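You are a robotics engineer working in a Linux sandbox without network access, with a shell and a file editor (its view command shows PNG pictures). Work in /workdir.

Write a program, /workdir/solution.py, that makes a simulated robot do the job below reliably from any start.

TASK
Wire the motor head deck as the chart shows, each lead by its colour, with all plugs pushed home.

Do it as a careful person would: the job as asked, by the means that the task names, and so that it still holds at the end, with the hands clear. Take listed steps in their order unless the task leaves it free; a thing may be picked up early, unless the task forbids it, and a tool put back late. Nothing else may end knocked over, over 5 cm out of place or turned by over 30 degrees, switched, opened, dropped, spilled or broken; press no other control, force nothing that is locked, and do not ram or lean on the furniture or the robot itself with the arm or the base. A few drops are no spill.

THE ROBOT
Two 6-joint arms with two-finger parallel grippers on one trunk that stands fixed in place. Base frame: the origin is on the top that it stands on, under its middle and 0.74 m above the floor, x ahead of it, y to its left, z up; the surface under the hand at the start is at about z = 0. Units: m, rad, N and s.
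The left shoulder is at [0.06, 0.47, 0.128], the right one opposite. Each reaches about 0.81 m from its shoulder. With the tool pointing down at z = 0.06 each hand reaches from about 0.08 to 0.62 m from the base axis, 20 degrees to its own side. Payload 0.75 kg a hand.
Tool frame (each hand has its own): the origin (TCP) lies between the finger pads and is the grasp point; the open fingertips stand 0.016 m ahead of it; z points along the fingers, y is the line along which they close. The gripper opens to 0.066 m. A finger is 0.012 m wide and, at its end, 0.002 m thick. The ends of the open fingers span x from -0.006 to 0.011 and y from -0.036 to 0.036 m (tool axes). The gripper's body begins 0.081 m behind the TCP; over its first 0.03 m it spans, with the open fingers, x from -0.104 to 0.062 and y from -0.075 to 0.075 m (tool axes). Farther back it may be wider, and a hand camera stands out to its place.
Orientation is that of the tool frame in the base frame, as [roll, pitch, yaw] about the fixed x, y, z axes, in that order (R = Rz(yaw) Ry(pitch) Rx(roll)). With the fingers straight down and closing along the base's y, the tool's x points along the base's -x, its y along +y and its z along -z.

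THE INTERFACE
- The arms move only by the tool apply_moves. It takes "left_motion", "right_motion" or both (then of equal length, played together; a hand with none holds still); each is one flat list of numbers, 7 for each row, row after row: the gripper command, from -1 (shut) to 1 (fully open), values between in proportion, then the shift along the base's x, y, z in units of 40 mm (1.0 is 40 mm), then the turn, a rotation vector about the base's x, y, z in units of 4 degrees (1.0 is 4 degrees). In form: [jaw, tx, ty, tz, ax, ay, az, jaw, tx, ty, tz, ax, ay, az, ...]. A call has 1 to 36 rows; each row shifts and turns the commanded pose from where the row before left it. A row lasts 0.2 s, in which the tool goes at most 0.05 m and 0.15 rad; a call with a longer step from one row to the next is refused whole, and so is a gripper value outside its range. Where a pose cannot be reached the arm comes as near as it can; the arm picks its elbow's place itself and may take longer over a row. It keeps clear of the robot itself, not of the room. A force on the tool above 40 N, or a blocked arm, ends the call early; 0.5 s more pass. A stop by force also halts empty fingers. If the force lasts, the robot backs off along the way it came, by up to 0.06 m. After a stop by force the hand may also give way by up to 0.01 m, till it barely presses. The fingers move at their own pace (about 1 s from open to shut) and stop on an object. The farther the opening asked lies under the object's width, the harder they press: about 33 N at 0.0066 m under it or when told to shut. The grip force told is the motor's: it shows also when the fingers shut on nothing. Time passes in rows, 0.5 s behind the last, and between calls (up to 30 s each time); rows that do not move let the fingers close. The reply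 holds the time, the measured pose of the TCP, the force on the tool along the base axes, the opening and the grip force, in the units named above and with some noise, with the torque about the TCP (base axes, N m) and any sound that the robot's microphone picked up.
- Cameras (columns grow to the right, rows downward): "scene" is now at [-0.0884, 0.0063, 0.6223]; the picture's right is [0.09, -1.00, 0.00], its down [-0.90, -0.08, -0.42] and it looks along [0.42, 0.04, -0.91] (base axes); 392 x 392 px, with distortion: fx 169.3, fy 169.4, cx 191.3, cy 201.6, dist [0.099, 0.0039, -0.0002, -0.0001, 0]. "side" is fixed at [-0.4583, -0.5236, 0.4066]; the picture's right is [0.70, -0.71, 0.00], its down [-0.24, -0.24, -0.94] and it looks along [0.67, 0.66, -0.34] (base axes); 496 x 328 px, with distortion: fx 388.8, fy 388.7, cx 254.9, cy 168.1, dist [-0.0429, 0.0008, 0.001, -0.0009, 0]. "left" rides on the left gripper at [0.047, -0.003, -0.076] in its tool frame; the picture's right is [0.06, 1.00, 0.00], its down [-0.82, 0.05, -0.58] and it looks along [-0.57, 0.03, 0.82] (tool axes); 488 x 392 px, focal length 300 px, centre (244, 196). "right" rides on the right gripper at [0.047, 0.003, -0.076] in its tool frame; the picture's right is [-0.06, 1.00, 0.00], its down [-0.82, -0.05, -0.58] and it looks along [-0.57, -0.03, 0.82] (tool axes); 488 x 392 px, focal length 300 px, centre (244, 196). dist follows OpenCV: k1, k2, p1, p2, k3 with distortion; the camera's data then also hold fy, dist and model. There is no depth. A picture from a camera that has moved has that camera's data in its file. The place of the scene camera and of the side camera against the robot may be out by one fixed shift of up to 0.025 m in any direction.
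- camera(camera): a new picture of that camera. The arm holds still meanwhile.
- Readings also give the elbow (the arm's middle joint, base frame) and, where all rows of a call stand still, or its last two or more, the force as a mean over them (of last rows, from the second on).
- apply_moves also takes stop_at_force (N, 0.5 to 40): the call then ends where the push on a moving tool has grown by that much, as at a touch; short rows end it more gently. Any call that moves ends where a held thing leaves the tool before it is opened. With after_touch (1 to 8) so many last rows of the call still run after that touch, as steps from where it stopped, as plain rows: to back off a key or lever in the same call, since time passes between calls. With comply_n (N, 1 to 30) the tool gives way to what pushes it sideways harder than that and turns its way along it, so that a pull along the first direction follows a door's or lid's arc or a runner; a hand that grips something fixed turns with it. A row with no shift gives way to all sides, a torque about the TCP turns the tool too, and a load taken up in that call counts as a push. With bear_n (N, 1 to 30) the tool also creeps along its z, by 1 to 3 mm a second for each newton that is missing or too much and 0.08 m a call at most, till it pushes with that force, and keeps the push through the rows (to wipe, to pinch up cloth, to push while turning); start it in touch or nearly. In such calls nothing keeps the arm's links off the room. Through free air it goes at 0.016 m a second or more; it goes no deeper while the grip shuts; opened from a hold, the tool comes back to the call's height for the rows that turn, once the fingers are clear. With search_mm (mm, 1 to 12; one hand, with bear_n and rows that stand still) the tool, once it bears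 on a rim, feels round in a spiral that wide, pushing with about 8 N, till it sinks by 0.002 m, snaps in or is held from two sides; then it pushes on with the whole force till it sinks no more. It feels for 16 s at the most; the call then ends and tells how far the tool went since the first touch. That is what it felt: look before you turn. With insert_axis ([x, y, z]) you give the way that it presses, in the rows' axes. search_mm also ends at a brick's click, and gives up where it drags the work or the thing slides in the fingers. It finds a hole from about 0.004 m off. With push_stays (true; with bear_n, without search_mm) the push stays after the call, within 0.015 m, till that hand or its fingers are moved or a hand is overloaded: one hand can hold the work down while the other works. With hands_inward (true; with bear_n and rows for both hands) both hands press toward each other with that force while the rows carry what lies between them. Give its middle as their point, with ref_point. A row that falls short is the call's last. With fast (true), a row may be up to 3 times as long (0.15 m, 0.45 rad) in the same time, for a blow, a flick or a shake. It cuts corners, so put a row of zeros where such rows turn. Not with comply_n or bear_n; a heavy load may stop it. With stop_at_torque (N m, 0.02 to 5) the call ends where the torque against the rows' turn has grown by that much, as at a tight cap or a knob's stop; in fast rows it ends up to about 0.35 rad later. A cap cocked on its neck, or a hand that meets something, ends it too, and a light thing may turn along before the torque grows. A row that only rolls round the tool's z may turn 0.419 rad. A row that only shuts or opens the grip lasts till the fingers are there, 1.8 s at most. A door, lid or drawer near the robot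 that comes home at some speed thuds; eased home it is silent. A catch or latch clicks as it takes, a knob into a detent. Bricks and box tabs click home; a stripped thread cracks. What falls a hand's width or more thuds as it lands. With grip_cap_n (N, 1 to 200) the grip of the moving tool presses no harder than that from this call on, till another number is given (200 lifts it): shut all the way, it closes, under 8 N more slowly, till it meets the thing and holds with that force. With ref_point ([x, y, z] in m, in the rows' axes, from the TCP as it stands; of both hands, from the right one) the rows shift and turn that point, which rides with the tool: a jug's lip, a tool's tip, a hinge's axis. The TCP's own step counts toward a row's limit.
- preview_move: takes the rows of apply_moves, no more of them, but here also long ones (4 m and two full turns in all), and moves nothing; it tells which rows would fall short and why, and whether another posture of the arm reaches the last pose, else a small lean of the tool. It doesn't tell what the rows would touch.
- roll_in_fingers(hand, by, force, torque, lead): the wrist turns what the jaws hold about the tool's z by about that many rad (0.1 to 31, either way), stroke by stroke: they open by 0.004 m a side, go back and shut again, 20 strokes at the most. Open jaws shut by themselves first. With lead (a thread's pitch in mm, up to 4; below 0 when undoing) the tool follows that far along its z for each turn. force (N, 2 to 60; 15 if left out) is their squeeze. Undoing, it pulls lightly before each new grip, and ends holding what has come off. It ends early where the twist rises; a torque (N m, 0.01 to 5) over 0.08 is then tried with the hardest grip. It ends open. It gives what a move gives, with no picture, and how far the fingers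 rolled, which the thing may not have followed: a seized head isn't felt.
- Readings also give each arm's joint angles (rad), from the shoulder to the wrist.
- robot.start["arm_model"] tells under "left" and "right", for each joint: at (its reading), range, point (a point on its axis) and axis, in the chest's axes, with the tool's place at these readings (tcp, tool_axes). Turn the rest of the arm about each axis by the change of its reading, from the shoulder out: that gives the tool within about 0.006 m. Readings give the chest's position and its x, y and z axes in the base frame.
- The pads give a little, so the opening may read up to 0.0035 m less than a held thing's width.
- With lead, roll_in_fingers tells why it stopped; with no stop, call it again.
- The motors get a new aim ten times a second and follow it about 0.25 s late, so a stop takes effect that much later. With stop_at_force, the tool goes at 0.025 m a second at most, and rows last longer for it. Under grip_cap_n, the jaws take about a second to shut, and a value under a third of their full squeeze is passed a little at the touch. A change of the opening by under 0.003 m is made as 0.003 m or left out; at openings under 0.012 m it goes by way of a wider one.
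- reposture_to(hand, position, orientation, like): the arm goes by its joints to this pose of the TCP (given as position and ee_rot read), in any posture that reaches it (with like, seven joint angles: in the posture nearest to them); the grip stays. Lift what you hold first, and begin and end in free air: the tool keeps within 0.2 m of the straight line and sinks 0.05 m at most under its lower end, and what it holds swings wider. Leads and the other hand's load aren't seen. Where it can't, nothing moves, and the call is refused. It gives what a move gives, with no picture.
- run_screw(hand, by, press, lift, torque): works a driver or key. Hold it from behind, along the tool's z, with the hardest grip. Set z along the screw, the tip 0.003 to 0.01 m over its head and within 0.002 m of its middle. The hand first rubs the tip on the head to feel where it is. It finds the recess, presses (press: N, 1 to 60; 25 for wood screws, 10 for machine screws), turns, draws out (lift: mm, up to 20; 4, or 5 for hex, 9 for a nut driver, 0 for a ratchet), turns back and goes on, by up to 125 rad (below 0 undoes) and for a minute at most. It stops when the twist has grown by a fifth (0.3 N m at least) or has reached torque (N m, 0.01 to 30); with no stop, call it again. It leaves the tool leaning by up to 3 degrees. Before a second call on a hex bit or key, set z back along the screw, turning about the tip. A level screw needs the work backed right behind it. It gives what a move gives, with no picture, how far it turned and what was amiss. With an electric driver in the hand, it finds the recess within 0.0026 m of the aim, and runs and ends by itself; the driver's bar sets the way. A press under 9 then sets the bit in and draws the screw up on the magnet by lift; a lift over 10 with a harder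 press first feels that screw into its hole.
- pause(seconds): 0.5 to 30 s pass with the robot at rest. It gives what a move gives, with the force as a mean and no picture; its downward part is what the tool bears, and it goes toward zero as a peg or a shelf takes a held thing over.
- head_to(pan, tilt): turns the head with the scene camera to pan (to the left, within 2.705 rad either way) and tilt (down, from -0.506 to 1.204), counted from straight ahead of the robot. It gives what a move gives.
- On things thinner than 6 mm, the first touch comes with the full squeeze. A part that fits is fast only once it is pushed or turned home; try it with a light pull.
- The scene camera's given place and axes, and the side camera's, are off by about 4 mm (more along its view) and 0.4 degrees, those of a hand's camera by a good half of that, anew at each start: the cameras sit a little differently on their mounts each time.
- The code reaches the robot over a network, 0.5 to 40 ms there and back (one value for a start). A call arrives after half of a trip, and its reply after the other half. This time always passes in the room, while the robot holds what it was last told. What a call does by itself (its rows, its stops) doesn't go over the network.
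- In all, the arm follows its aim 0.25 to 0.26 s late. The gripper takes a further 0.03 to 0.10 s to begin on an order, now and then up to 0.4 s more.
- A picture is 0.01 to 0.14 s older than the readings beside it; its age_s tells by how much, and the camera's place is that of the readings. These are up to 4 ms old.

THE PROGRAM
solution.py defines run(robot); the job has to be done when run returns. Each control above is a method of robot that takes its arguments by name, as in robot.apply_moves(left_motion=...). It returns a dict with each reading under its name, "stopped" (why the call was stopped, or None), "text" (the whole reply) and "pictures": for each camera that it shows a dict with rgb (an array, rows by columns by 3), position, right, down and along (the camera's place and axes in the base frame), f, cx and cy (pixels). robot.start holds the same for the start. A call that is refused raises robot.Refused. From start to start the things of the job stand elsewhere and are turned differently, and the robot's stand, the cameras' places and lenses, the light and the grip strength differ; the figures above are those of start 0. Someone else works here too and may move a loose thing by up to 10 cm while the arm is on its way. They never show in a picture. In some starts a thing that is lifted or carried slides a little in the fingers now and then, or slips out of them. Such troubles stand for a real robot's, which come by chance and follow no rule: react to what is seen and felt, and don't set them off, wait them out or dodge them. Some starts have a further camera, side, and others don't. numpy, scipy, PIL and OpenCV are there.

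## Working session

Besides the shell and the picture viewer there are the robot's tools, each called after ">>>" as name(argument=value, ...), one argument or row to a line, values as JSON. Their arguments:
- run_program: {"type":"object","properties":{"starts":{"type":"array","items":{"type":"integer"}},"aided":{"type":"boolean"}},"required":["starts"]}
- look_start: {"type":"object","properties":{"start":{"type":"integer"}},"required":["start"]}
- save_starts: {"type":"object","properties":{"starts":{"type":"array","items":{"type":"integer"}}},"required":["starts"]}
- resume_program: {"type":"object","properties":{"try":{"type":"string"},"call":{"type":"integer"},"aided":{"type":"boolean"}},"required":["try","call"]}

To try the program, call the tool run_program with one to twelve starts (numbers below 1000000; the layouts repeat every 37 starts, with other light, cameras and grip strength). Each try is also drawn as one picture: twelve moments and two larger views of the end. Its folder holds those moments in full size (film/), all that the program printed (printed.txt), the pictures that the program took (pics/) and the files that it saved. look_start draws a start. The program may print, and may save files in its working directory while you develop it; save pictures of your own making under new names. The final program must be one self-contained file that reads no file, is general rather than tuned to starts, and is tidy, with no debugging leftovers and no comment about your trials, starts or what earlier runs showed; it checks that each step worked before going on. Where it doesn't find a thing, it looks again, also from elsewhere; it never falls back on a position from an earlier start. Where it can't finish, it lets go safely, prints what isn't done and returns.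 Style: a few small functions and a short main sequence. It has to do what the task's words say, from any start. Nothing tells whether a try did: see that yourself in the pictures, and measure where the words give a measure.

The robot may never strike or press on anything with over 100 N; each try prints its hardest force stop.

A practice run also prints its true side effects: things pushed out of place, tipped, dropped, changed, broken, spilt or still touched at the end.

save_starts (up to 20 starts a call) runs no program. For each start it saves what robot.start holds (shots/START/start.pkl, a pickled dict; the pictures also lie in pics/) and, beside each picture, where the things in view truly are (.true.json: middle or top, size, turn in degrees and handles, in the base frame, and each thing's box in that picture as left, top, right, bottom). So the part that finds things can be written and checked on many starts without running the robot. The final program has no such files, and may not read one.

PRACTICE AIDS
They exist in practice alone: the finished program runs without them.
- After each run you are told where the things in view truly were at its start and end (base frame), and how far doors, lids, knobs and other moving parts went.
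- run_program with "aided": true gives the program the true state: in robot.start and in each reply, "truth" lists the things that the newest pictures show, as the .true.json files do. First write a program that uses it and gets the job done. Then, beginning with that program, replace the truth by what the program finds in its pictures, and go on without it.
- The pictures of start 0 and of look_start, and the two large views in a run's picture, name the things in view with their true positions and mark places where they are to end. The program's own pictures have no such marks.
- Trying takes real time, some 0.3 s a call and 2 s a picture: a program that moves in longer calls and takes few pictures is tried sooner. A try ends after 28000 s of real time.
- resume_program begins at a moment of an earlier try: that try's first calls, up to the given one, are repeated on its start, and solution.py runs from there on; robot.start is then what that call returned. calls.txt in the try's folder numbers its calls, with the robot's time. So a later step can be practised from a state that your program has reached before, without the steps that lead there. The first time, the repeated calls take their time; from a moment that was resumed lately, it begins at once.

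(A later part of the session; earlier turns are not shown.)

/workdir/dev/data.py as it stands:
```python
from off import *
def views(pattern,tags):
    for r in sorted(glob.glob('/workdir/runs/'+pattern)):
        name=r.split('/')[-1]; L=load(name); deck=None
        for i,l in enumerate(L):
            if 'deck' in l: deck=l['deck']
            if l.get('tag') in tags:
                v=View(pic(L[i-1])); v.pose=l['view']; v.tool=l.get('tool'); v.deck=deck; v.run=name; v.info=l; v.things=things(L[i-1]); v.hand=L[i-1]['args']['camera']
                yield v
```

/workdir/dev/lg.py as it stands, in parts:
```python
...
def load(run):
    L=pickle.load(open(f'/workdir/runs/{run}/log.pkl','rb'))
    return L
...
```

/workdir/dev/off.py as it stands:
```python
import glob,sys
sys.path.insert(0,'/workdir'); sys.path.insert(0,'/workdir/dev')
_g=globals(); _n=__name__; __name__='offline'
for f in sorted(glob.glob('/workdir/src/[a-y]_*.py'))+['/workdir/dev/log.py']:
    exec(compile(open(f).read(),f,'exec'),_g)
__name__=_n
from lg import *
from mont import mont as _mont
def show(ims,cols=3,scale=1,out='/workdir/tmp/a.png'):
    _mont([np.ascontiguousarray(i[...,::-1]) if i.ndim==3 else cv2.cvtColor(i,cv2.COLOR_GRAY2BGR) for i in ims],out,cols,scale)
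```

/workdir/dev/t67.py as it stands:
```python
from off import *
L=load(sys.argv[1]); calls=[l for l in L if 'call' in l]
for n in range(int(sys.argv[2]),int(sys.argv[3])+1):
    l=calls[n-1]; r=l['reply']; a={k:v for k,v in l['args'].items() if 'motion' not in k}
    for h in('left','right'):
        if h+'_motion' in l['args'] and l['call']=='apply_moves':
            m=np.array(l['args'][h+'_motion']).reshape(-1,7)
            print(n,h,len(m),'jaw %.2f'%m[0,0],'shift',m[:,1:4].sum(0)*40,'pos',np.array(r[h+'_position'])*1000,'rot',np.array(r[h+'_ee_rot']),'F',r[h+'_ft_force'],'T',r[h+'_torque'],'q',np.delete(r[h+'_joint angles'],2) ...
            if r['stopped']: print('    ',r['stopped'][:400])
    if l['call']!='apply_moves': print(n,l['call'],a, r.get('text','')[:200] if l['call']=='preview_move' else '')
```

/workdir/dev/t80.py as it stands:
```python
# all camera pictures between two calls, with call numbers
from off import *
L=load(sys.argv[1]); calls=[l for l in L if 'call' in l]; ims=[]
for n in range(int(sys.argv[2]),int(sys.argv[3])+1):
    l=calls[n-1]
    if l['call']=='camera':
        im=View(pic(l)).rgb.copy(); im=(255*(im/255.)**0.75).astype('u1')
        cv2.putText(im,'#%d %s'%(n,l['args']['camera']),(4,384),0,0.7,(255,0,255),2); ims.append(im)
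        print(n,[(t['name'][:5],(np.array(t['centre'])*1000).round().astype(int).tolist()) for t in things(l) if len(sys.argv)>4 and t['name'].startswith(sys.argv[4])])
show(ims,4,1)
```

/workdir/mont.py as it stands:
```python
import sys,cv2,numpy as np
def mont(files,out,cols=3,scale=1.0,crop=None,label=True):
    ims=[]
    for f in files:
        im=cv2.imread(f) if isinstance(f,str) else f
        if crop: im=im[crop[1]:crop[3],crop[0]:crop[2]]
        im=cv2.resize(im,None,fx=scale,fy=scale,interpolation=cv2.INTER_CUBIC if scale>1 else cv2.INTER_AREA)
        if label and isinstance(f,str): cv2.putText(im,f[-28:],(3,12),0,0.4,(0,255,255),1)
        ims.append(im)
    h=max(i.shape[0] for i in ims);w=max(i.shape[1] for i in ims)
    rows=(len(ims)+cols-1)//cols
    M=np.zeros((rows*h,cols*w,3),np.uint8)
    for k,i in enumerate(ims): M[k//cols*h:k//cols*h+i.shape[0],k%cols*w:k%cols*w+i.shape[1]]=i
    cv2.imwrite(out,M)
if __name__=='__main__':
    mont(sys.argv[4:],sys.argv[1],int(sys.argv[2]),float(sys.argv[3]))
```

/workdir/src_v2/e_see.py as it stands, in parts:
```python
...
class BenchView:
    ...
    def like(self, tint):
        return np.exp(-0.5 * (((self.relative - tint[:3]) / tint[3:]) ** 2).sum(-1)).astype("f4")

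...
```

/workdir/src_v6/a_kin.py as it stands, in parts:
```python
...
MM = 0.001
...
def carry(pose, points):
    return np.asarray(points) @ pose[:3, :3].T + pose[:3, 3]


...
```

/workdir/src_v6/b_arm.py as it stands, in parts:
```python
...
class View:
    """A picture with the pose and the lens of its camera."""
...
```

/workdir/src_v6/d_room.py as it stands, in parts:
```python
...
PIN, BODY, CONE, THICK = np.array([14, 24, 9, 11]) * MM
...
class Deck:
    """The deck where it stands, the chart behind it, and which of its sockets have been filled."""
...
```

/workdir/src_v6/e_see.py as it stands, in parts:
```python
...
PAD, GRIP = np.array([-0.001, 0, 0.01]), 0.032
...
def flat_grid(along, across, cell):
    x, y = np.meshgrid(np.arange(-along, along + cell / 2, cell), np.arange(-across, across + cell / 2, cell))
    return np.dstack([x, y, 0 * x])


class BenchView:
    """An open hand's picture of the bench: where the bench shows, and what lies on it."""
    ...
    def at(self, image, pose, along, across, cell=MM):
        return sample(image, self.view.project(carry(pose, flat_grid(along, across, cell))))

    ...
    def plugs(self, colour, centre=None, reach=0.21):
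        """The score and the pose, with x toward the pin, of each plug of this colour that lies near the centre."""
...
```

View /workdir/tmp/a.png

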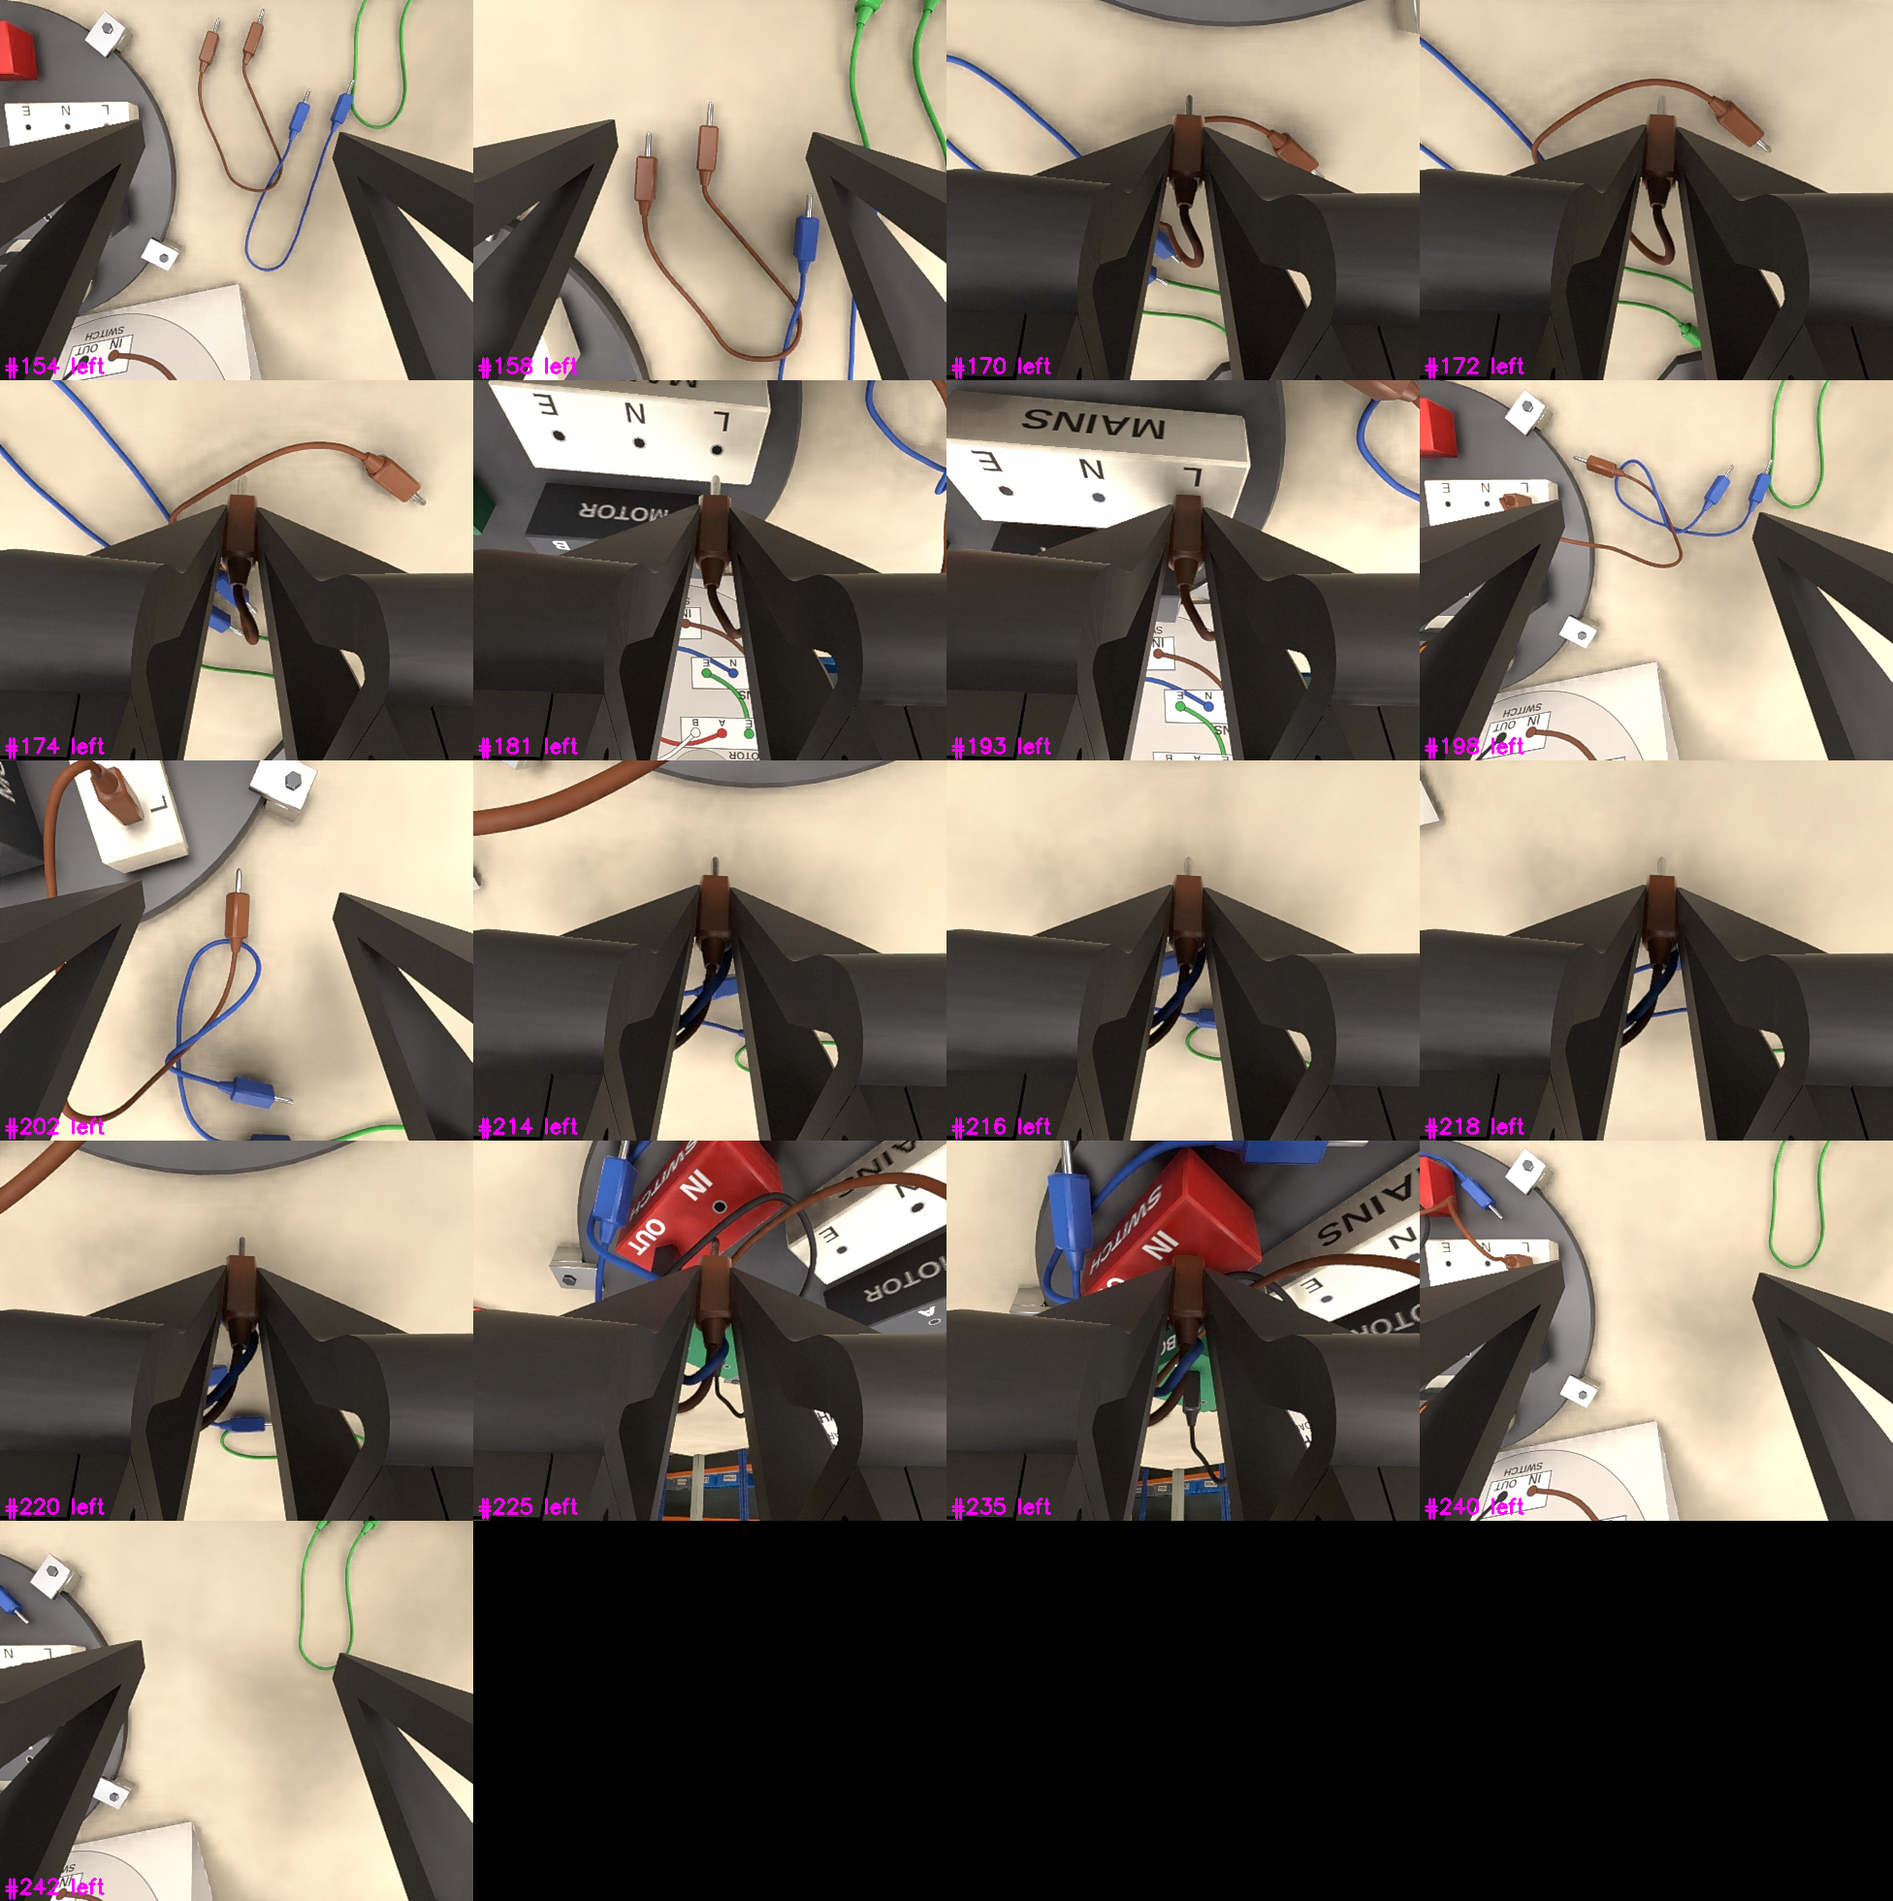

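```bash
cd /workdir; awk -F'#' '{split($2,a," "); if (a[1]>=255 && a[1]<=345) print}' runs/037_start6/notes.txt | cut -c1-250; cd dev; python3 t67.py 037_start6 314 326 | cut -c1-330; python3 t80.py 037_start6 262 335 red
```

```text
 360.4 #255 HOME (array([238., -18.,  54.]), -31.0, 2)
 366.8 #260 lane [-72. -79. -86.] [  19.87 -227.13]
 366.8 #260 ===== red BOARD A misses 0
 366.8 #260 survey red [(0.78, [-102.0, -251.0], 148, 0.06)]
 369.1 #264 red hover 0.79 [0.75 1.3 ] 148
 372.3 #268 down [-0.17 -2.01  0.13] lean 30
 373.6 #269 width 9.9
 381.6 #274 swing -72 [-3.65 -1.21 -4.14] [ 4.2  0.8 -1. ]
 384.9 #279 held 3.5 slant 37 slid [-1.4   0.48 -0.65] true slant 37 dz 1.0
 386.2 #281 held 3.5 slant 36 slid [-1.59  0.24 -0.35] true slant 37 dz 0.8
 387.7 #283 held 3.6 slant 36 slid [-1.59  0.24 -0.35] true slant 37 dz 0.7
 387.7 #283 route -40
 407.3 #290 over BOARD A 0.45 [ 1.8 -2. ] (array([354., -54.,  80.]), 104.0, 2)
 417.6 #296 probe YES [-0.52 -0.08 -0.25] [-1.16  0.55 -5.31] [-4.19 -2.23  5.8 ] (array([355., -55.,  58.]), 104.0, 2)
 418.3 #297 push [-0. -0. -8.] [ 0.96 -0.04 -9.53] [-3.8 -4.7 18.3]
 419.0 #298    !  [('heard', 'snap')]
 419.0 #298 push [ -1.9   -2.35 -15.  ] [  0.92  -0.21 -13.36] [-0.9 -0.2 25.7]
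 419.7 #299 push [ -2.35  -2.45 -22.  ] [  1.01  -0.08 -13.26] [ 1.5  3.4 27.1]
 420.4 #301 HOME (array([355., -55.,  50.]), 103.0, 2)
 427.6 #306 lane [-72. -79. -86.] [  19.87 -227.13]
 427.6 #306 ===== red MOTOR A misses 0
 427.6 #306 survey red []
 428.8 #308 survey red []
 430.2 #310 survey red []
 432.2 #312 survey red []
 439.3 #316 unplug [0.98 0.73 0.91] 9.9
 444.0 #322    !  [('heard', 'pop')]
 444.0 #322 pulled (array([353., -56.,  80.]), 105.0, 1)
 448.2 #323    ! stopped in row 19 (right hand): the force on the tool passed its limit at 43 N (the readings are from after th []
 457.1 #327 TROUBLE the right arm was stopped on its way
 460.4 #329 lane [-72. -79. -86.] [  19.87 -227.13]
 460.4 #329 ===== red BOARD A misses 1
 460.4 #329 survey red [(0.92, [36.0, -221.0], -144, 0.0)]
 462.8 #333 red hover 0.95 [-0.94 -0.96] -141
 466.5 #338 down [0.5  0.74 0.16] lean 30
 467.8 #339 width 9.9
 477.2 #344 swing -72 [-4.84 -0.16 -4.62] [3.7 0.2 0.1]
314 right 3 jaw -0.36 shift [ 13.43   3.54 -54.41] pos [342.4 -54.9 109.6] rot [-3.08  0.56 -2.81] F [1.0, 0.9, 0.9] T [-0.06, 0.04, 0.01] q [ 1.15  0.34  1.62 -0.57  0.92  1.13] {}
315 right 5 jaw -0.36 shift [  8.82   2.48 -42.64] pos [351.9 -51.7  68.5] rot [-3.09  0.55 -2.81] F [-0.3, 0.7, 1.0] T [-0.07, 0.04, 0.03] q [ 1.12  0.41  1.66 -0.6   0.81  1.17] {}
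316 right 3 jaw -1.00 shift [0. 0. 0.] pos [352.2 -52.   67.8] rot [-3.08  0.55 -2.81] F [-1.6, -2.8, 4.3] T [0.0, 0.04, 0.04] q [ 1.12  0.41  1.66 -0.61  0.81  1.17] {}
317 right 1 jaw -1.00 shift [ 4.1   6.79 26.56] pos [352.  -52.2  68.7] rot [-3.08  0.54 -2.81] F [0.9, 0.0, -13.3] T [0.12, -0.06, 0.0] q [ 1.12  0.41  1.65 -0.59  0.82  1.16] {}
318 right 1 jaw -1.00 shift [-2.29  3.21  8.96] pos [352.  -52.2  68.7] rot [-3.08  0.54 -2.81] F [0.9, 3.1, -12.9] T [-0.06, 0.13, -0.04] q [ 1.12  0.41  1.65 -0.59  0.82  1.16] {}
319 right 1 jaw -1.00 shift [ 1.91  3.75 13.95] pos [351.8 -51.8  69.4] rot [-3.08  0.55 -2.81] F [-0.3, 1.1, -13.8] T [-0.15, 0.22, -0.02] q [ 1.12  0.41  1.65 -0.59  0.82  1.16] {}
320 right 1 jaw -1.00 shift [ 2.22  3.06 14.14] pos [351.7 -51.5  69.9] rot [-3.08  0.55 -2.8 ] F [-2.4, 0.7, -16.0] T [-0.24, 0.29, -0.12] q [ 1.12  0.41  1.65 -0.6   0.82  1.16] {}
321 right 1 jaw -1.00 shift [ 3.77  1.48 14.32] pos [352.  -51.4  70.4] rot [-3.08  0.55 -2.8 ] F [-3.0, -0.4, -19.8] T [-0.21, 0.32, 0.02] q [ 1.12  0.41  1.65 -0.6   0.82  1.16] {}
322 right 2 jaw -1.00 shift [ -7.97 -14.56 -27.78] pos [351.  -53.1  98. ] rot [-3.08  0.55 -2.81] F [-0.2, 0.1, -2.1] T [0.03, -0.02, 0.0] q [ 1.12  0.36  1.62 -0.56  0.89  1.1 ] {}
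323 right 20 jaw -1.00 shift [  38.2  -132.15  -43.72] pos [ 351.5 -112.2  138.6] rot [3.06 0.03 2.15] F [-2.3, 0.6, -1.1] T [-0.11, -0.06, -0.05] q [ 0.91  0.33  1.42 -0.06  1.32  1.92] {}
     stopped in row 19 (right hand): the force on the tool passed its limit at 43 N (the readings are from after the stop); the commanded pose is now the measured one
324 right 6 jaw -1.00 shift [ 23.04 -21.41   1.56] pos [ 380.8 -134.4  137.8] rot [3.04 0.21 2.46] F [3.1, 3.9, 0.7] T [-0.04, 0.05, -0.04] q [ 0.9   0.31  1.47 -0.23  1.26  1.63] {}
325 right 22 jaw -1.00 shift [  -9.36  -78.26 -108.35] pos [ 369.  -212.6   41.6] rot [-3.12 -0.32 -1.44] F [-0.4, 0.1, 1.6] T [-0.03, 0.04, 0.02] q [ 0.82  0.41  1.68 -0.28  1.25 -0.77] {}
326 right 1 jaw -0.24 shift [0. 0. 0.] pos [ 369.3 -212.4   40. ] rot [-3.12 -0.32 -1.44] F [0.3, 0.7, 0.8] T [-0.02, 0.05, 0.02] q [ 0.82  0.41  1.68 -0.28  1.25 -0.77] {}
264 [('red l', [306, -269, 7]), ('red b', [237, -251, 6]), ('red b', [199, -251, 7])]
277 [('red l', [422, -220, 99]), ('red b', [386, -176, 53]), ('red b', [372, -155, 34])]
279 [('red l', [450, -235, 104]), ('red b', [415, -191, 58]), ('red b', [401, -171, 38])]
281 [('red l', [416, -254, 103]), ('red b', [383, -211, 54]), ('red b', [369, -190, 34])]
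283 [('red l', [450, -206, 106]), ('red b', [416, -162, 58]), ('red b', [402, -141, 37])]
290 [('red l', [349, -34, 153]), ('red b', [354, -54, 80]), ('red b', [335, -73, 60])]
301 [('red l', [369, -21, 115]), ('red b', [355, -55, 50]), ('red b', [323, -76, 49])]
306 [('red l', [364, -8, 101]), ('red b', [354, -55, 50]), ('red b', [322, -75, 47])]
308 [('red l', [364, -8, 101]), ('red b', [354, -55, 50]), ('red b', [322, -75, 47])]
310 [('red l', [364, -8, 101]), ('red b', [354, -55, 50]), ('red b', [322, -75, 47])]
312 [('red l', [364, -8, 101]), ('red b', [354, -55, 50]), ('red b', [322, -75, 47])]
329 [('red l', [432, -121, 20]), ('red b', [375, -222, 8]), ('red b', [323, -81, 46])]
333 [('red l', [432, -121, 20]), ('red b', [375, -222, 8]), ('red b', [323, -81, 46])]
```

View /workdir/tmp/a.png

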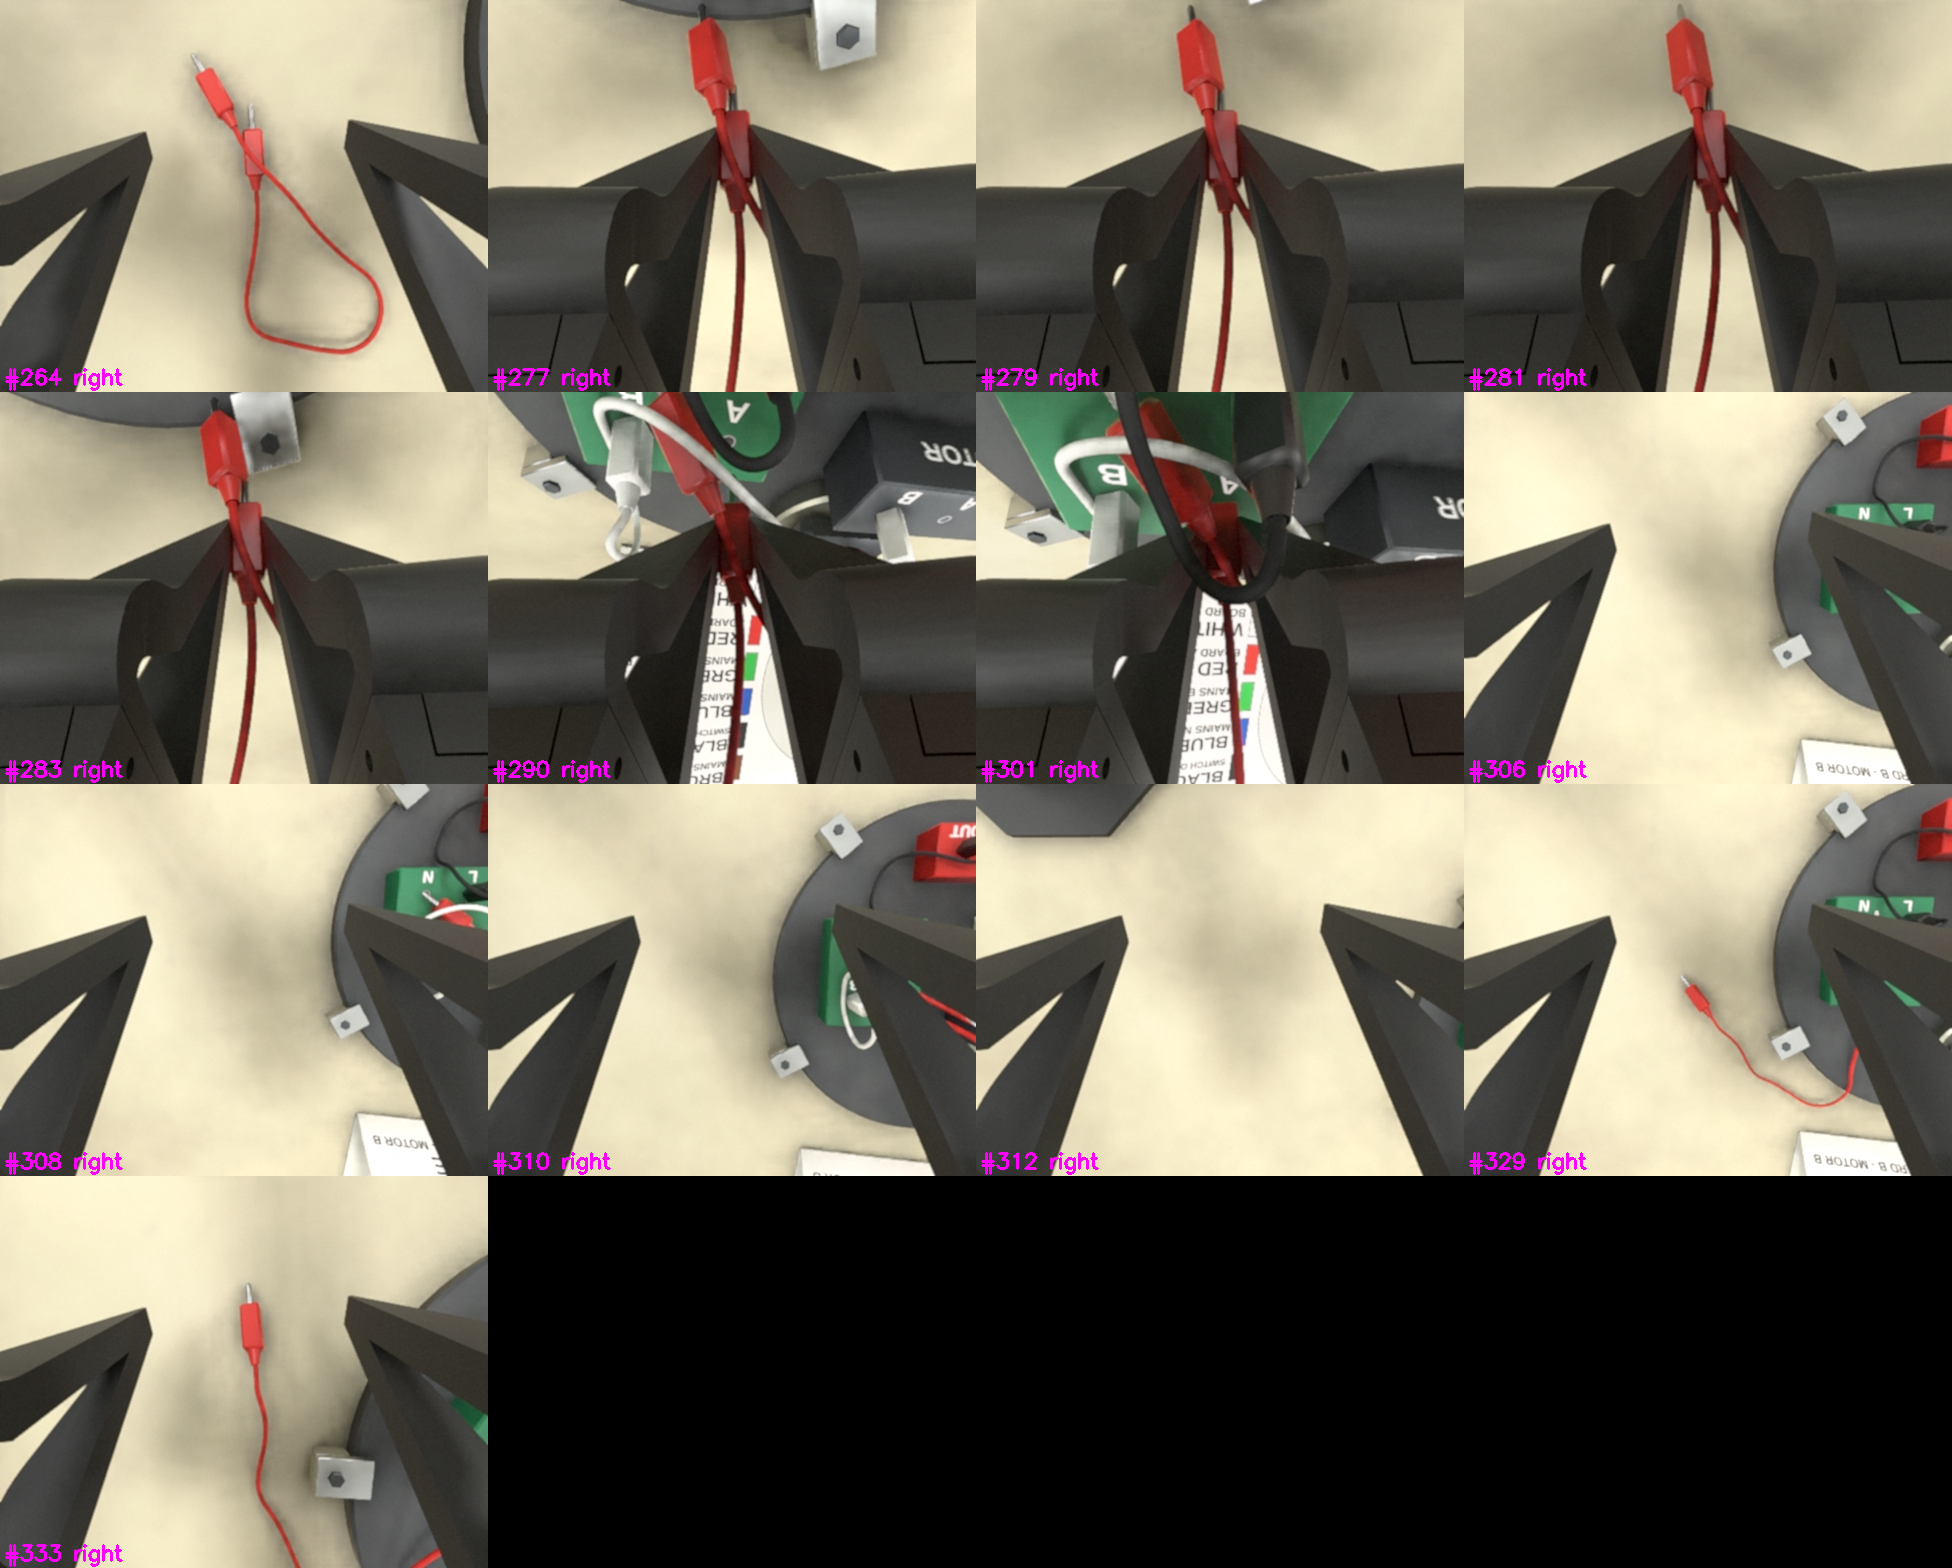

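```bash
cd /workdir/dev; cat lg.py; ls ../runs | awk -F_ '{print $1}' | uniq -c | tail -20 | tr '\n' ' '; cd ..; cat runs/02[6-9]_*/notes.txt runs/03*_*/notes.txt | grep ' width ' | awk '{printf "%.0f\n",$4*2}' | sort -n | uniq -c | awk '{print $2/2,$1}' | tr '\n' ';'
```

```text
import pickle,cv2,numpy as np
np.set_printoptions(precision=2,suppress=True,linewidth=200)
def load(run):
    L=pickle.load(open(f'/workdir/runs/{run}/log.pkl','rb'))
    return L
def pic(l):
    c,p=next(iter(l['reply']['pictures'].items())); p=dict(p); p['rgb']=cv2.imdecode(p['rgb'],1); return p
def things(l):
    t=l['reply'].get('truth') or []
    return t['things'] if isinstance(t,dict) else t
      2 018       1 019      12 020       4 021       1 022       4 023       4 024       4 025       1 026       8 027      12 028       8 029       8 030       1 031       1 032       1 033       1 034       1 035       1 036      10 037 0 3;1 1;1.5 1;9.5 19;10 291;11.5 4;12 32;12.5 78;19 1;
```

```bash
cd /workdir/dev; cat > t81.py <<'E'
# dataset of picks: hover view, plug pose, first pivoted picture, width
from data import *
import pickle
out=[]
for r in sorted(glob.glob('/workdir/runs/02[7-9]_*')+glob.glob('/workdir/runs/03[07]_*')):
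    name=r.split('/')[-1]
    try: L=load(name)
    except Exception as e: continue
    deck=None; hover=None; n=0
    for i,l in enumerate(L):
        if 'call' in l: n+=1
        if 'deck' in l: deck=l['deck']
        if l.get('tag')=='hover': hover=(i,n)
        if l.get('tag')=='pivoted' and hover and deck is not None:
            h=L[hover[0]]; v=View(pic(L[hover[0]-1])); v.pose=h['view']
            hand=L[i-1]['args']['camera']
            w=[k['reply'][hand+'_gripper_width'] for k in L[hover[0]:i] if k.get('call')=='apply_moves'][-1]
            b=BenchView(v,Deck(deck)); c=carry(h['tool'],PAD)*[1,1,0]+[0,0,THICK/2]
            P=b.plugs(h['colour'],c,0.03)
            if P:
                p=min(P,key=lambda f:np.linalg.norm(f[1][:3,3]-c))
                g=lambda im:b.at(im,p[1],0.04,0.025,0.5*MM)
                out.append(dict(run=name,n=hover[1],colour=h['colour'],w=w,score=p[0],rgb=g(v.rgb),bare=g(b.bare),shown=g(b.shown),like={k:g(x) for k,x in b.like.items()},piv=View(pic(L[i-1])).rgb[20:300,174:314].copy()))
            hover=None
pickle.dump(out,open('../tmp/picks.pkl','wb')); print(len(out))
E
time python3 t81.py
```

```text
421
real	1m23.548s
user	2m16.655s
sys	0m2.132s
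```

```bash
cd /workdir/dev; cat > t82.py <<'E'
from off import *
D=pickle.load(open('../tmp/picks.pkl','rb'))
x,y,_=np.moveaxis(flat_grid(0.04,0.025,0.5*MM),2,0)/MM
zone=(x>-24)&(x<10)&(abs(y)>9)&(abs(y)<14)
for d in D: d['c']=((d['bare']<0.2)&(d['shown']>0.5))[zone].mean()
print(np.histogram([d['c'] for d in D],[0,0.005,0.01,0.02,0.04,0.06,0.08,0.1,0.15,0.2,1])[0])
ims=[]
for d in sorted(D,key=lambda d:-d['c'])[:39]:
    a=np.rot90(d['rgb']).copy(); a[np.rot90(zone&(d['bare']<0.2))]//=2
    im=np.zeros((280,241,3),'u1'); im[:161,:101]=a; im[:,101:]=(255*(d['piv']/255.)**0.6)
    for k,t in enumerate([d['run'].replace('start',''),'#%d'%d['n'],'%.2f'%d['c'],'w%.1f'%(d['w']/MM)]): cv2.putText(im,t,(2,185+24*k),0,0.6,(255,255,255),2)
    ims.append(im)
show(ims,8,1)
E
python3 t82.py
```

```text
[392   2   4   8   5   2   0   6   0   2]
```

View /workdir/tmp/a.png

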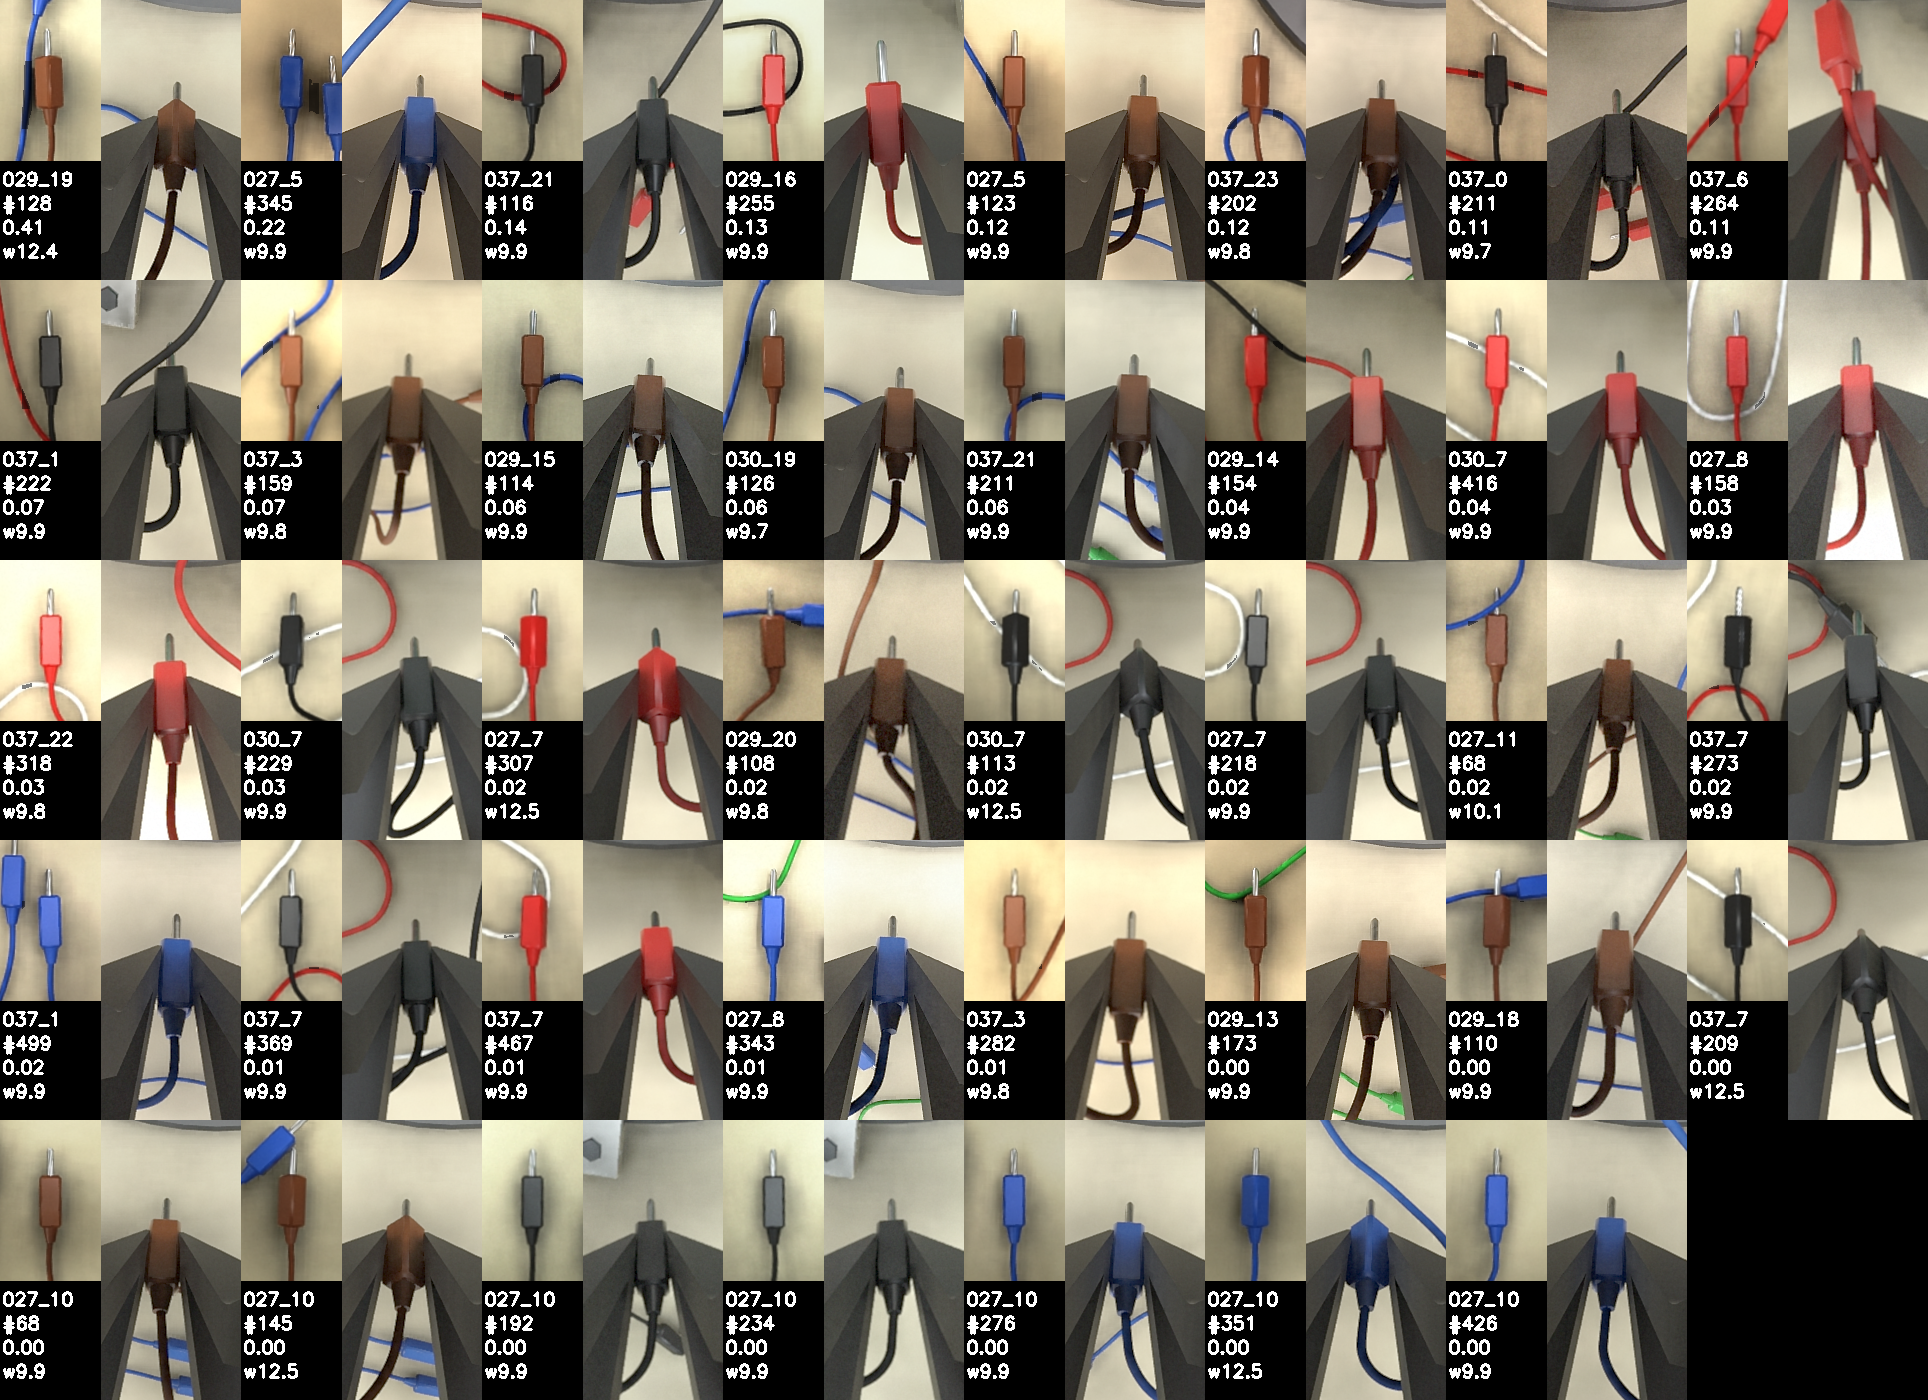

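```bash
cd /workdir; p(){ echo "--- $1"; awk -F'#' -v a=$2 -v b=$3 '{split($2,w," "); if (w[1]>=a && w[1]<=b) print}' runs/$1/notes.txt | cut -c1-280; }; p 037_start3 226 262; p 037_start7 205 248; p 037_start2 425 457; p 037_start1 520 546; p 037_start22 455 491
```

```text
--- 037_start3
 339.9 #229 over SWITCH IN 0.93 [0.  1.6] (array([187., -31.,  88.]), 0.0, 3)
 351.0 #236 probe NO  [ 1.17  1.14 -0.42] [ 2.8   0.67 -3.84] [-0.71  0.84 11.1 ] [ 2.51  0.79 -3.72] [-1.42  0.84 13.1 ] (array([183., -29.,  68.]), 0.0, 2)
 355.5 #242 probe NO  [-0.31 -1.19  0.89] [ 1.23 -2.72 -3.93] [ 0.69  1.42 10.7 ] [ 1.16 -2.7  -3.87] [-1.64  1.89 12.2 ] (array([186., -28.,  68.]), 0.0, 2)
 360.1 #248 probe NO  [-0.09 -1.47 -0.19] [ 0.78 -2.17 -3.87] [0.42 0.85 9.1 ] [ 0.72 -2.11 -3.72] [ 2.75  0.38 14.1 ] (array([187., -30.,  68.]), 0.0, 2)
 364.5 #254 probe YES [ 0.65 -0.48  0.35] [ 1.99 -1.19 -4.01] [-1.05 -0.65  7.  ] [ 2.12 -0.95 -4.01] [-0.84 -0.57 11.2 ] (array([183., -28.,  68.]), 0.0, 2)
 365.3 #255 push [-0. -0. -8.] [-0.31  2.41 -4.72] [-0.4  1.5 17.5]
 366.0 #256 push [ -0.2    0.75 -15.  ] [ 0.89  2.44 -4.82] [ 1.2  0.2 25.1]
 366.7 #257 push [  0.4    0.85 -22.  ] [ -3.91   7.11 -16.95] [-0.5  1.4 23.3]
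 367.5 #258 push [  0.15   1.55 -29.  ] [-10.19  12.77 -24.53] [-2.1  1.2 21.8]
 368.2 #260 FAILED (array([170., -16.,  62.]), 9.0, 46)
--- 037_start7
 284.6 #205 lane [-100.  -93.  -86.] [ -19.87 -227.13]
 284.6 #205 ===== black SWITCH OUT misses 0
 284.6 #205 survey black [(0.87, [-37.0, -249.0], -116, 0.0)]
 288.2 #209 black hover 0.88 [ 0.91 -0.41] -114
 290.6 #212 down [2.79 0.29 0.15] lean 22
 291.9 #213 width 12.5
 304.3 #220 swing -100 [ 1.03 -1.51 -2.05] [ 1.6  1.1 -2.8]
 307.6 #225 held 4.2 slant 13 slid [-2.16 -0.02  0.53] true slant 9 dz -6.2
 308.9 #227 held 4.3 slant 13 slid [-2.16 -0.02  0.53] true slant 9 dz -6.6
 310.2 #229 held 4.4 slant 13 slid [-2.16 -0.02  0.53] true slant 9 dz -6.0
 310.2 #229 route 0
 310.2 #229 beyond [75]
 330.0 #235 over SWITCH OUT 0.96 [ 0.2 -1.2] (array([238., -20.,  91.]), 20.0, 4)
 340.1 #241 probe YES [-0.59 -2.03  0.32] [ 3.24 -3.88 -6.68] [-1.74  2.01  5.1 ] (array([232., -24.,  68.]), 20.0, 3)
 340.9 #242 push [-0. -0. -8.] [-4.02 -1.03 -7.72] [ 1.  -3.5 17.2]
 341.6 #243 push [  0.5   -1.75 -15.  ] [ -3.6   -0.28 -10.52] [ 1.4  2.4 20.3]
 342.6 #244 push [  1.2   -0.55 -22.  ] [ -5.91  -6.07 -22.53] [ 1.6  1.6 21.3]
 343.3 #246 FAILED (array([230., -27.,  68.]), 20.0, 9)
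--- 037_start2
 601.4 #429 probe NO  [-1.48 -0.24  3.96] [-2.82 -0.3   3.48] [-0.84 -0.18 10.9 ] (array([312., -96.,  64.]), 24.0, 3)
 605.1 #434 probe NO  [-1.11  0.2   3.46] [-2.1  -0.05  2.53] [-0.02  1.21 14.2 ] (array([311., -98.,  64.]), 24.0, 1)
 608.7 #439 probe NO  [-1.08 -0.08  3.28] [-1.07 -0.02  3.37] [ 1.06 -0.57  9.9 ] (array([313., -96.,  64.]), 24.0, 2)
 612.3 #444 probe NO  [-1.96  0.9   2.92] [-1.69  0.98  2.94] [-1.14  0.39  9.  ] (array([ 312., -100.,   64.]), 24.0, 3)
 616.0 #449 probe NO  [0.2  0.57 2.14] [-0.14  0.09  2.12] [-3.17 -0.26  9.9 ] (array([311., -94.,  64.]), 24.0, 9)
 619.8 #454 probe NO  [-1.38 -0.5   2.12] [-1.55 -0.29  1.9 ] [ 0.1  -0.26 13.3 ] (array([313., -98.,  64.]), 24.0, 10)
 619.8 #455 FAILED (array([313., -98.,  64.]), 24.0, 10)
--- 037_start1
 682.0 #521 over MAINS N 0.96 [1.  0.2] (array([298., 173.,  77.]), -82.0, 6)
 692.5 #527 probe NO  [-0.55  0.09  0.56] [-0.51  0.15  0.59] [ 1.36  1.02 12.3 ] (array([298., 172.,  64.]), -82.0, 6)
 696.3 #532 probe NO  [0.16 0.19 0.22] [-0.    0.18  0.32] [ 1.95 -1.89 13.4 ] (array([298., 171.,  64.]), -83.0, 6)
 702.2 #540 probe YES [0.03 0.28 0.41] [-1.01 -0.12 -0.94] [-2.12  2.83  5.9 ] [-1.67 -0.03 -2.96] [-2.    3.72  6.1 ] [-1.48 -0.12 -4.03] [ 1.61  2.09 10.  ] [-1.23  0.08 -5.37] [-1.8  4.4  8.5] (array([300., 172.,  58.]), -83.0, 7)
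 702.9 #541 push [-0. -0. -8.] [ 3.75  0.36 -5.71] [-7.6  3.6 25.2]
 703.7 #542 push [ -3.8   1.8 -15. ] [ 3.9   0.18 -6.38] [-6.6  1.8 37.2]
 704.4 #544 FAILED (array([300., 172.,  58.]), -84.0, 6)
--- 037_start22
 636.8 #455 probe NO  [-0.62 -1.32 -2.43] [-0.34 -1.15 -2.72] [-3.99  4.95  6.8 ] [-0.56 -1.16 -2.65] [-5.51  5.1   6.  ] [-0.48 -1.26 -2.5 ] [-5.86  4.92  7.8 ] (array([307., -88.,  63.]), 154.0, 2)
 640.4 #460 probe NO  [ 1.19 -1.59 -0.94] [ 0.72 -1.27 -1.41] [-0.31 -0.04 13.5 ] (array([303., -86.,  64.]), 155.0, 2)
 644.6 #466 probe NO  [-0.26  0.42  1.35] [ 0.19 -0.15 -1.21] [-1.11  0.9   6.6 ] [ 0.56 -0.14 -1.73] [ 0.65 -2.69  9.9 ] (array([304., -89.,  64.]), 155.0, 1)
 648.8 #472 probe NO  [0.05 0.65 1.62] [ 0.75 -0.22 -1.33] [ 1.03 -0.28  9.4 ] [ 0.85 -0.36 -1.55] [ 2.22 -1.58  9.7 ] (array([305., -87.,  64.]), 154.0, 1)
 652.6 #477 probe NO  [ 0.01  1.33 -1.77] [ 0.12  1.69 -1.43] [ 0.75 -1.08  7.9 ] (array([307., -91.,  64.]), 154.0, 1)
 656.8 #483 probe NO  [-0.48  0.32 -0.36] [-0.36  0.43 -1.57] [ 1.19 -2.2   7.9 ] [-0.36  0.43 -1.57] [ 2.17 -3.06  9.3 ] (array([303., -88.,  64.]), 155.0, 1)
 660.9 #488 probe NO  [ 1.16  0.94 -1.41] [ 0.97  0.94 -1.63] [-2.88  3.82  9.  ] (array([303., -89.,  64.]), 154.0, 1)
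 660.9 #489 FAILED (array([303., -89.,  64.]), 154.0, 1)
```

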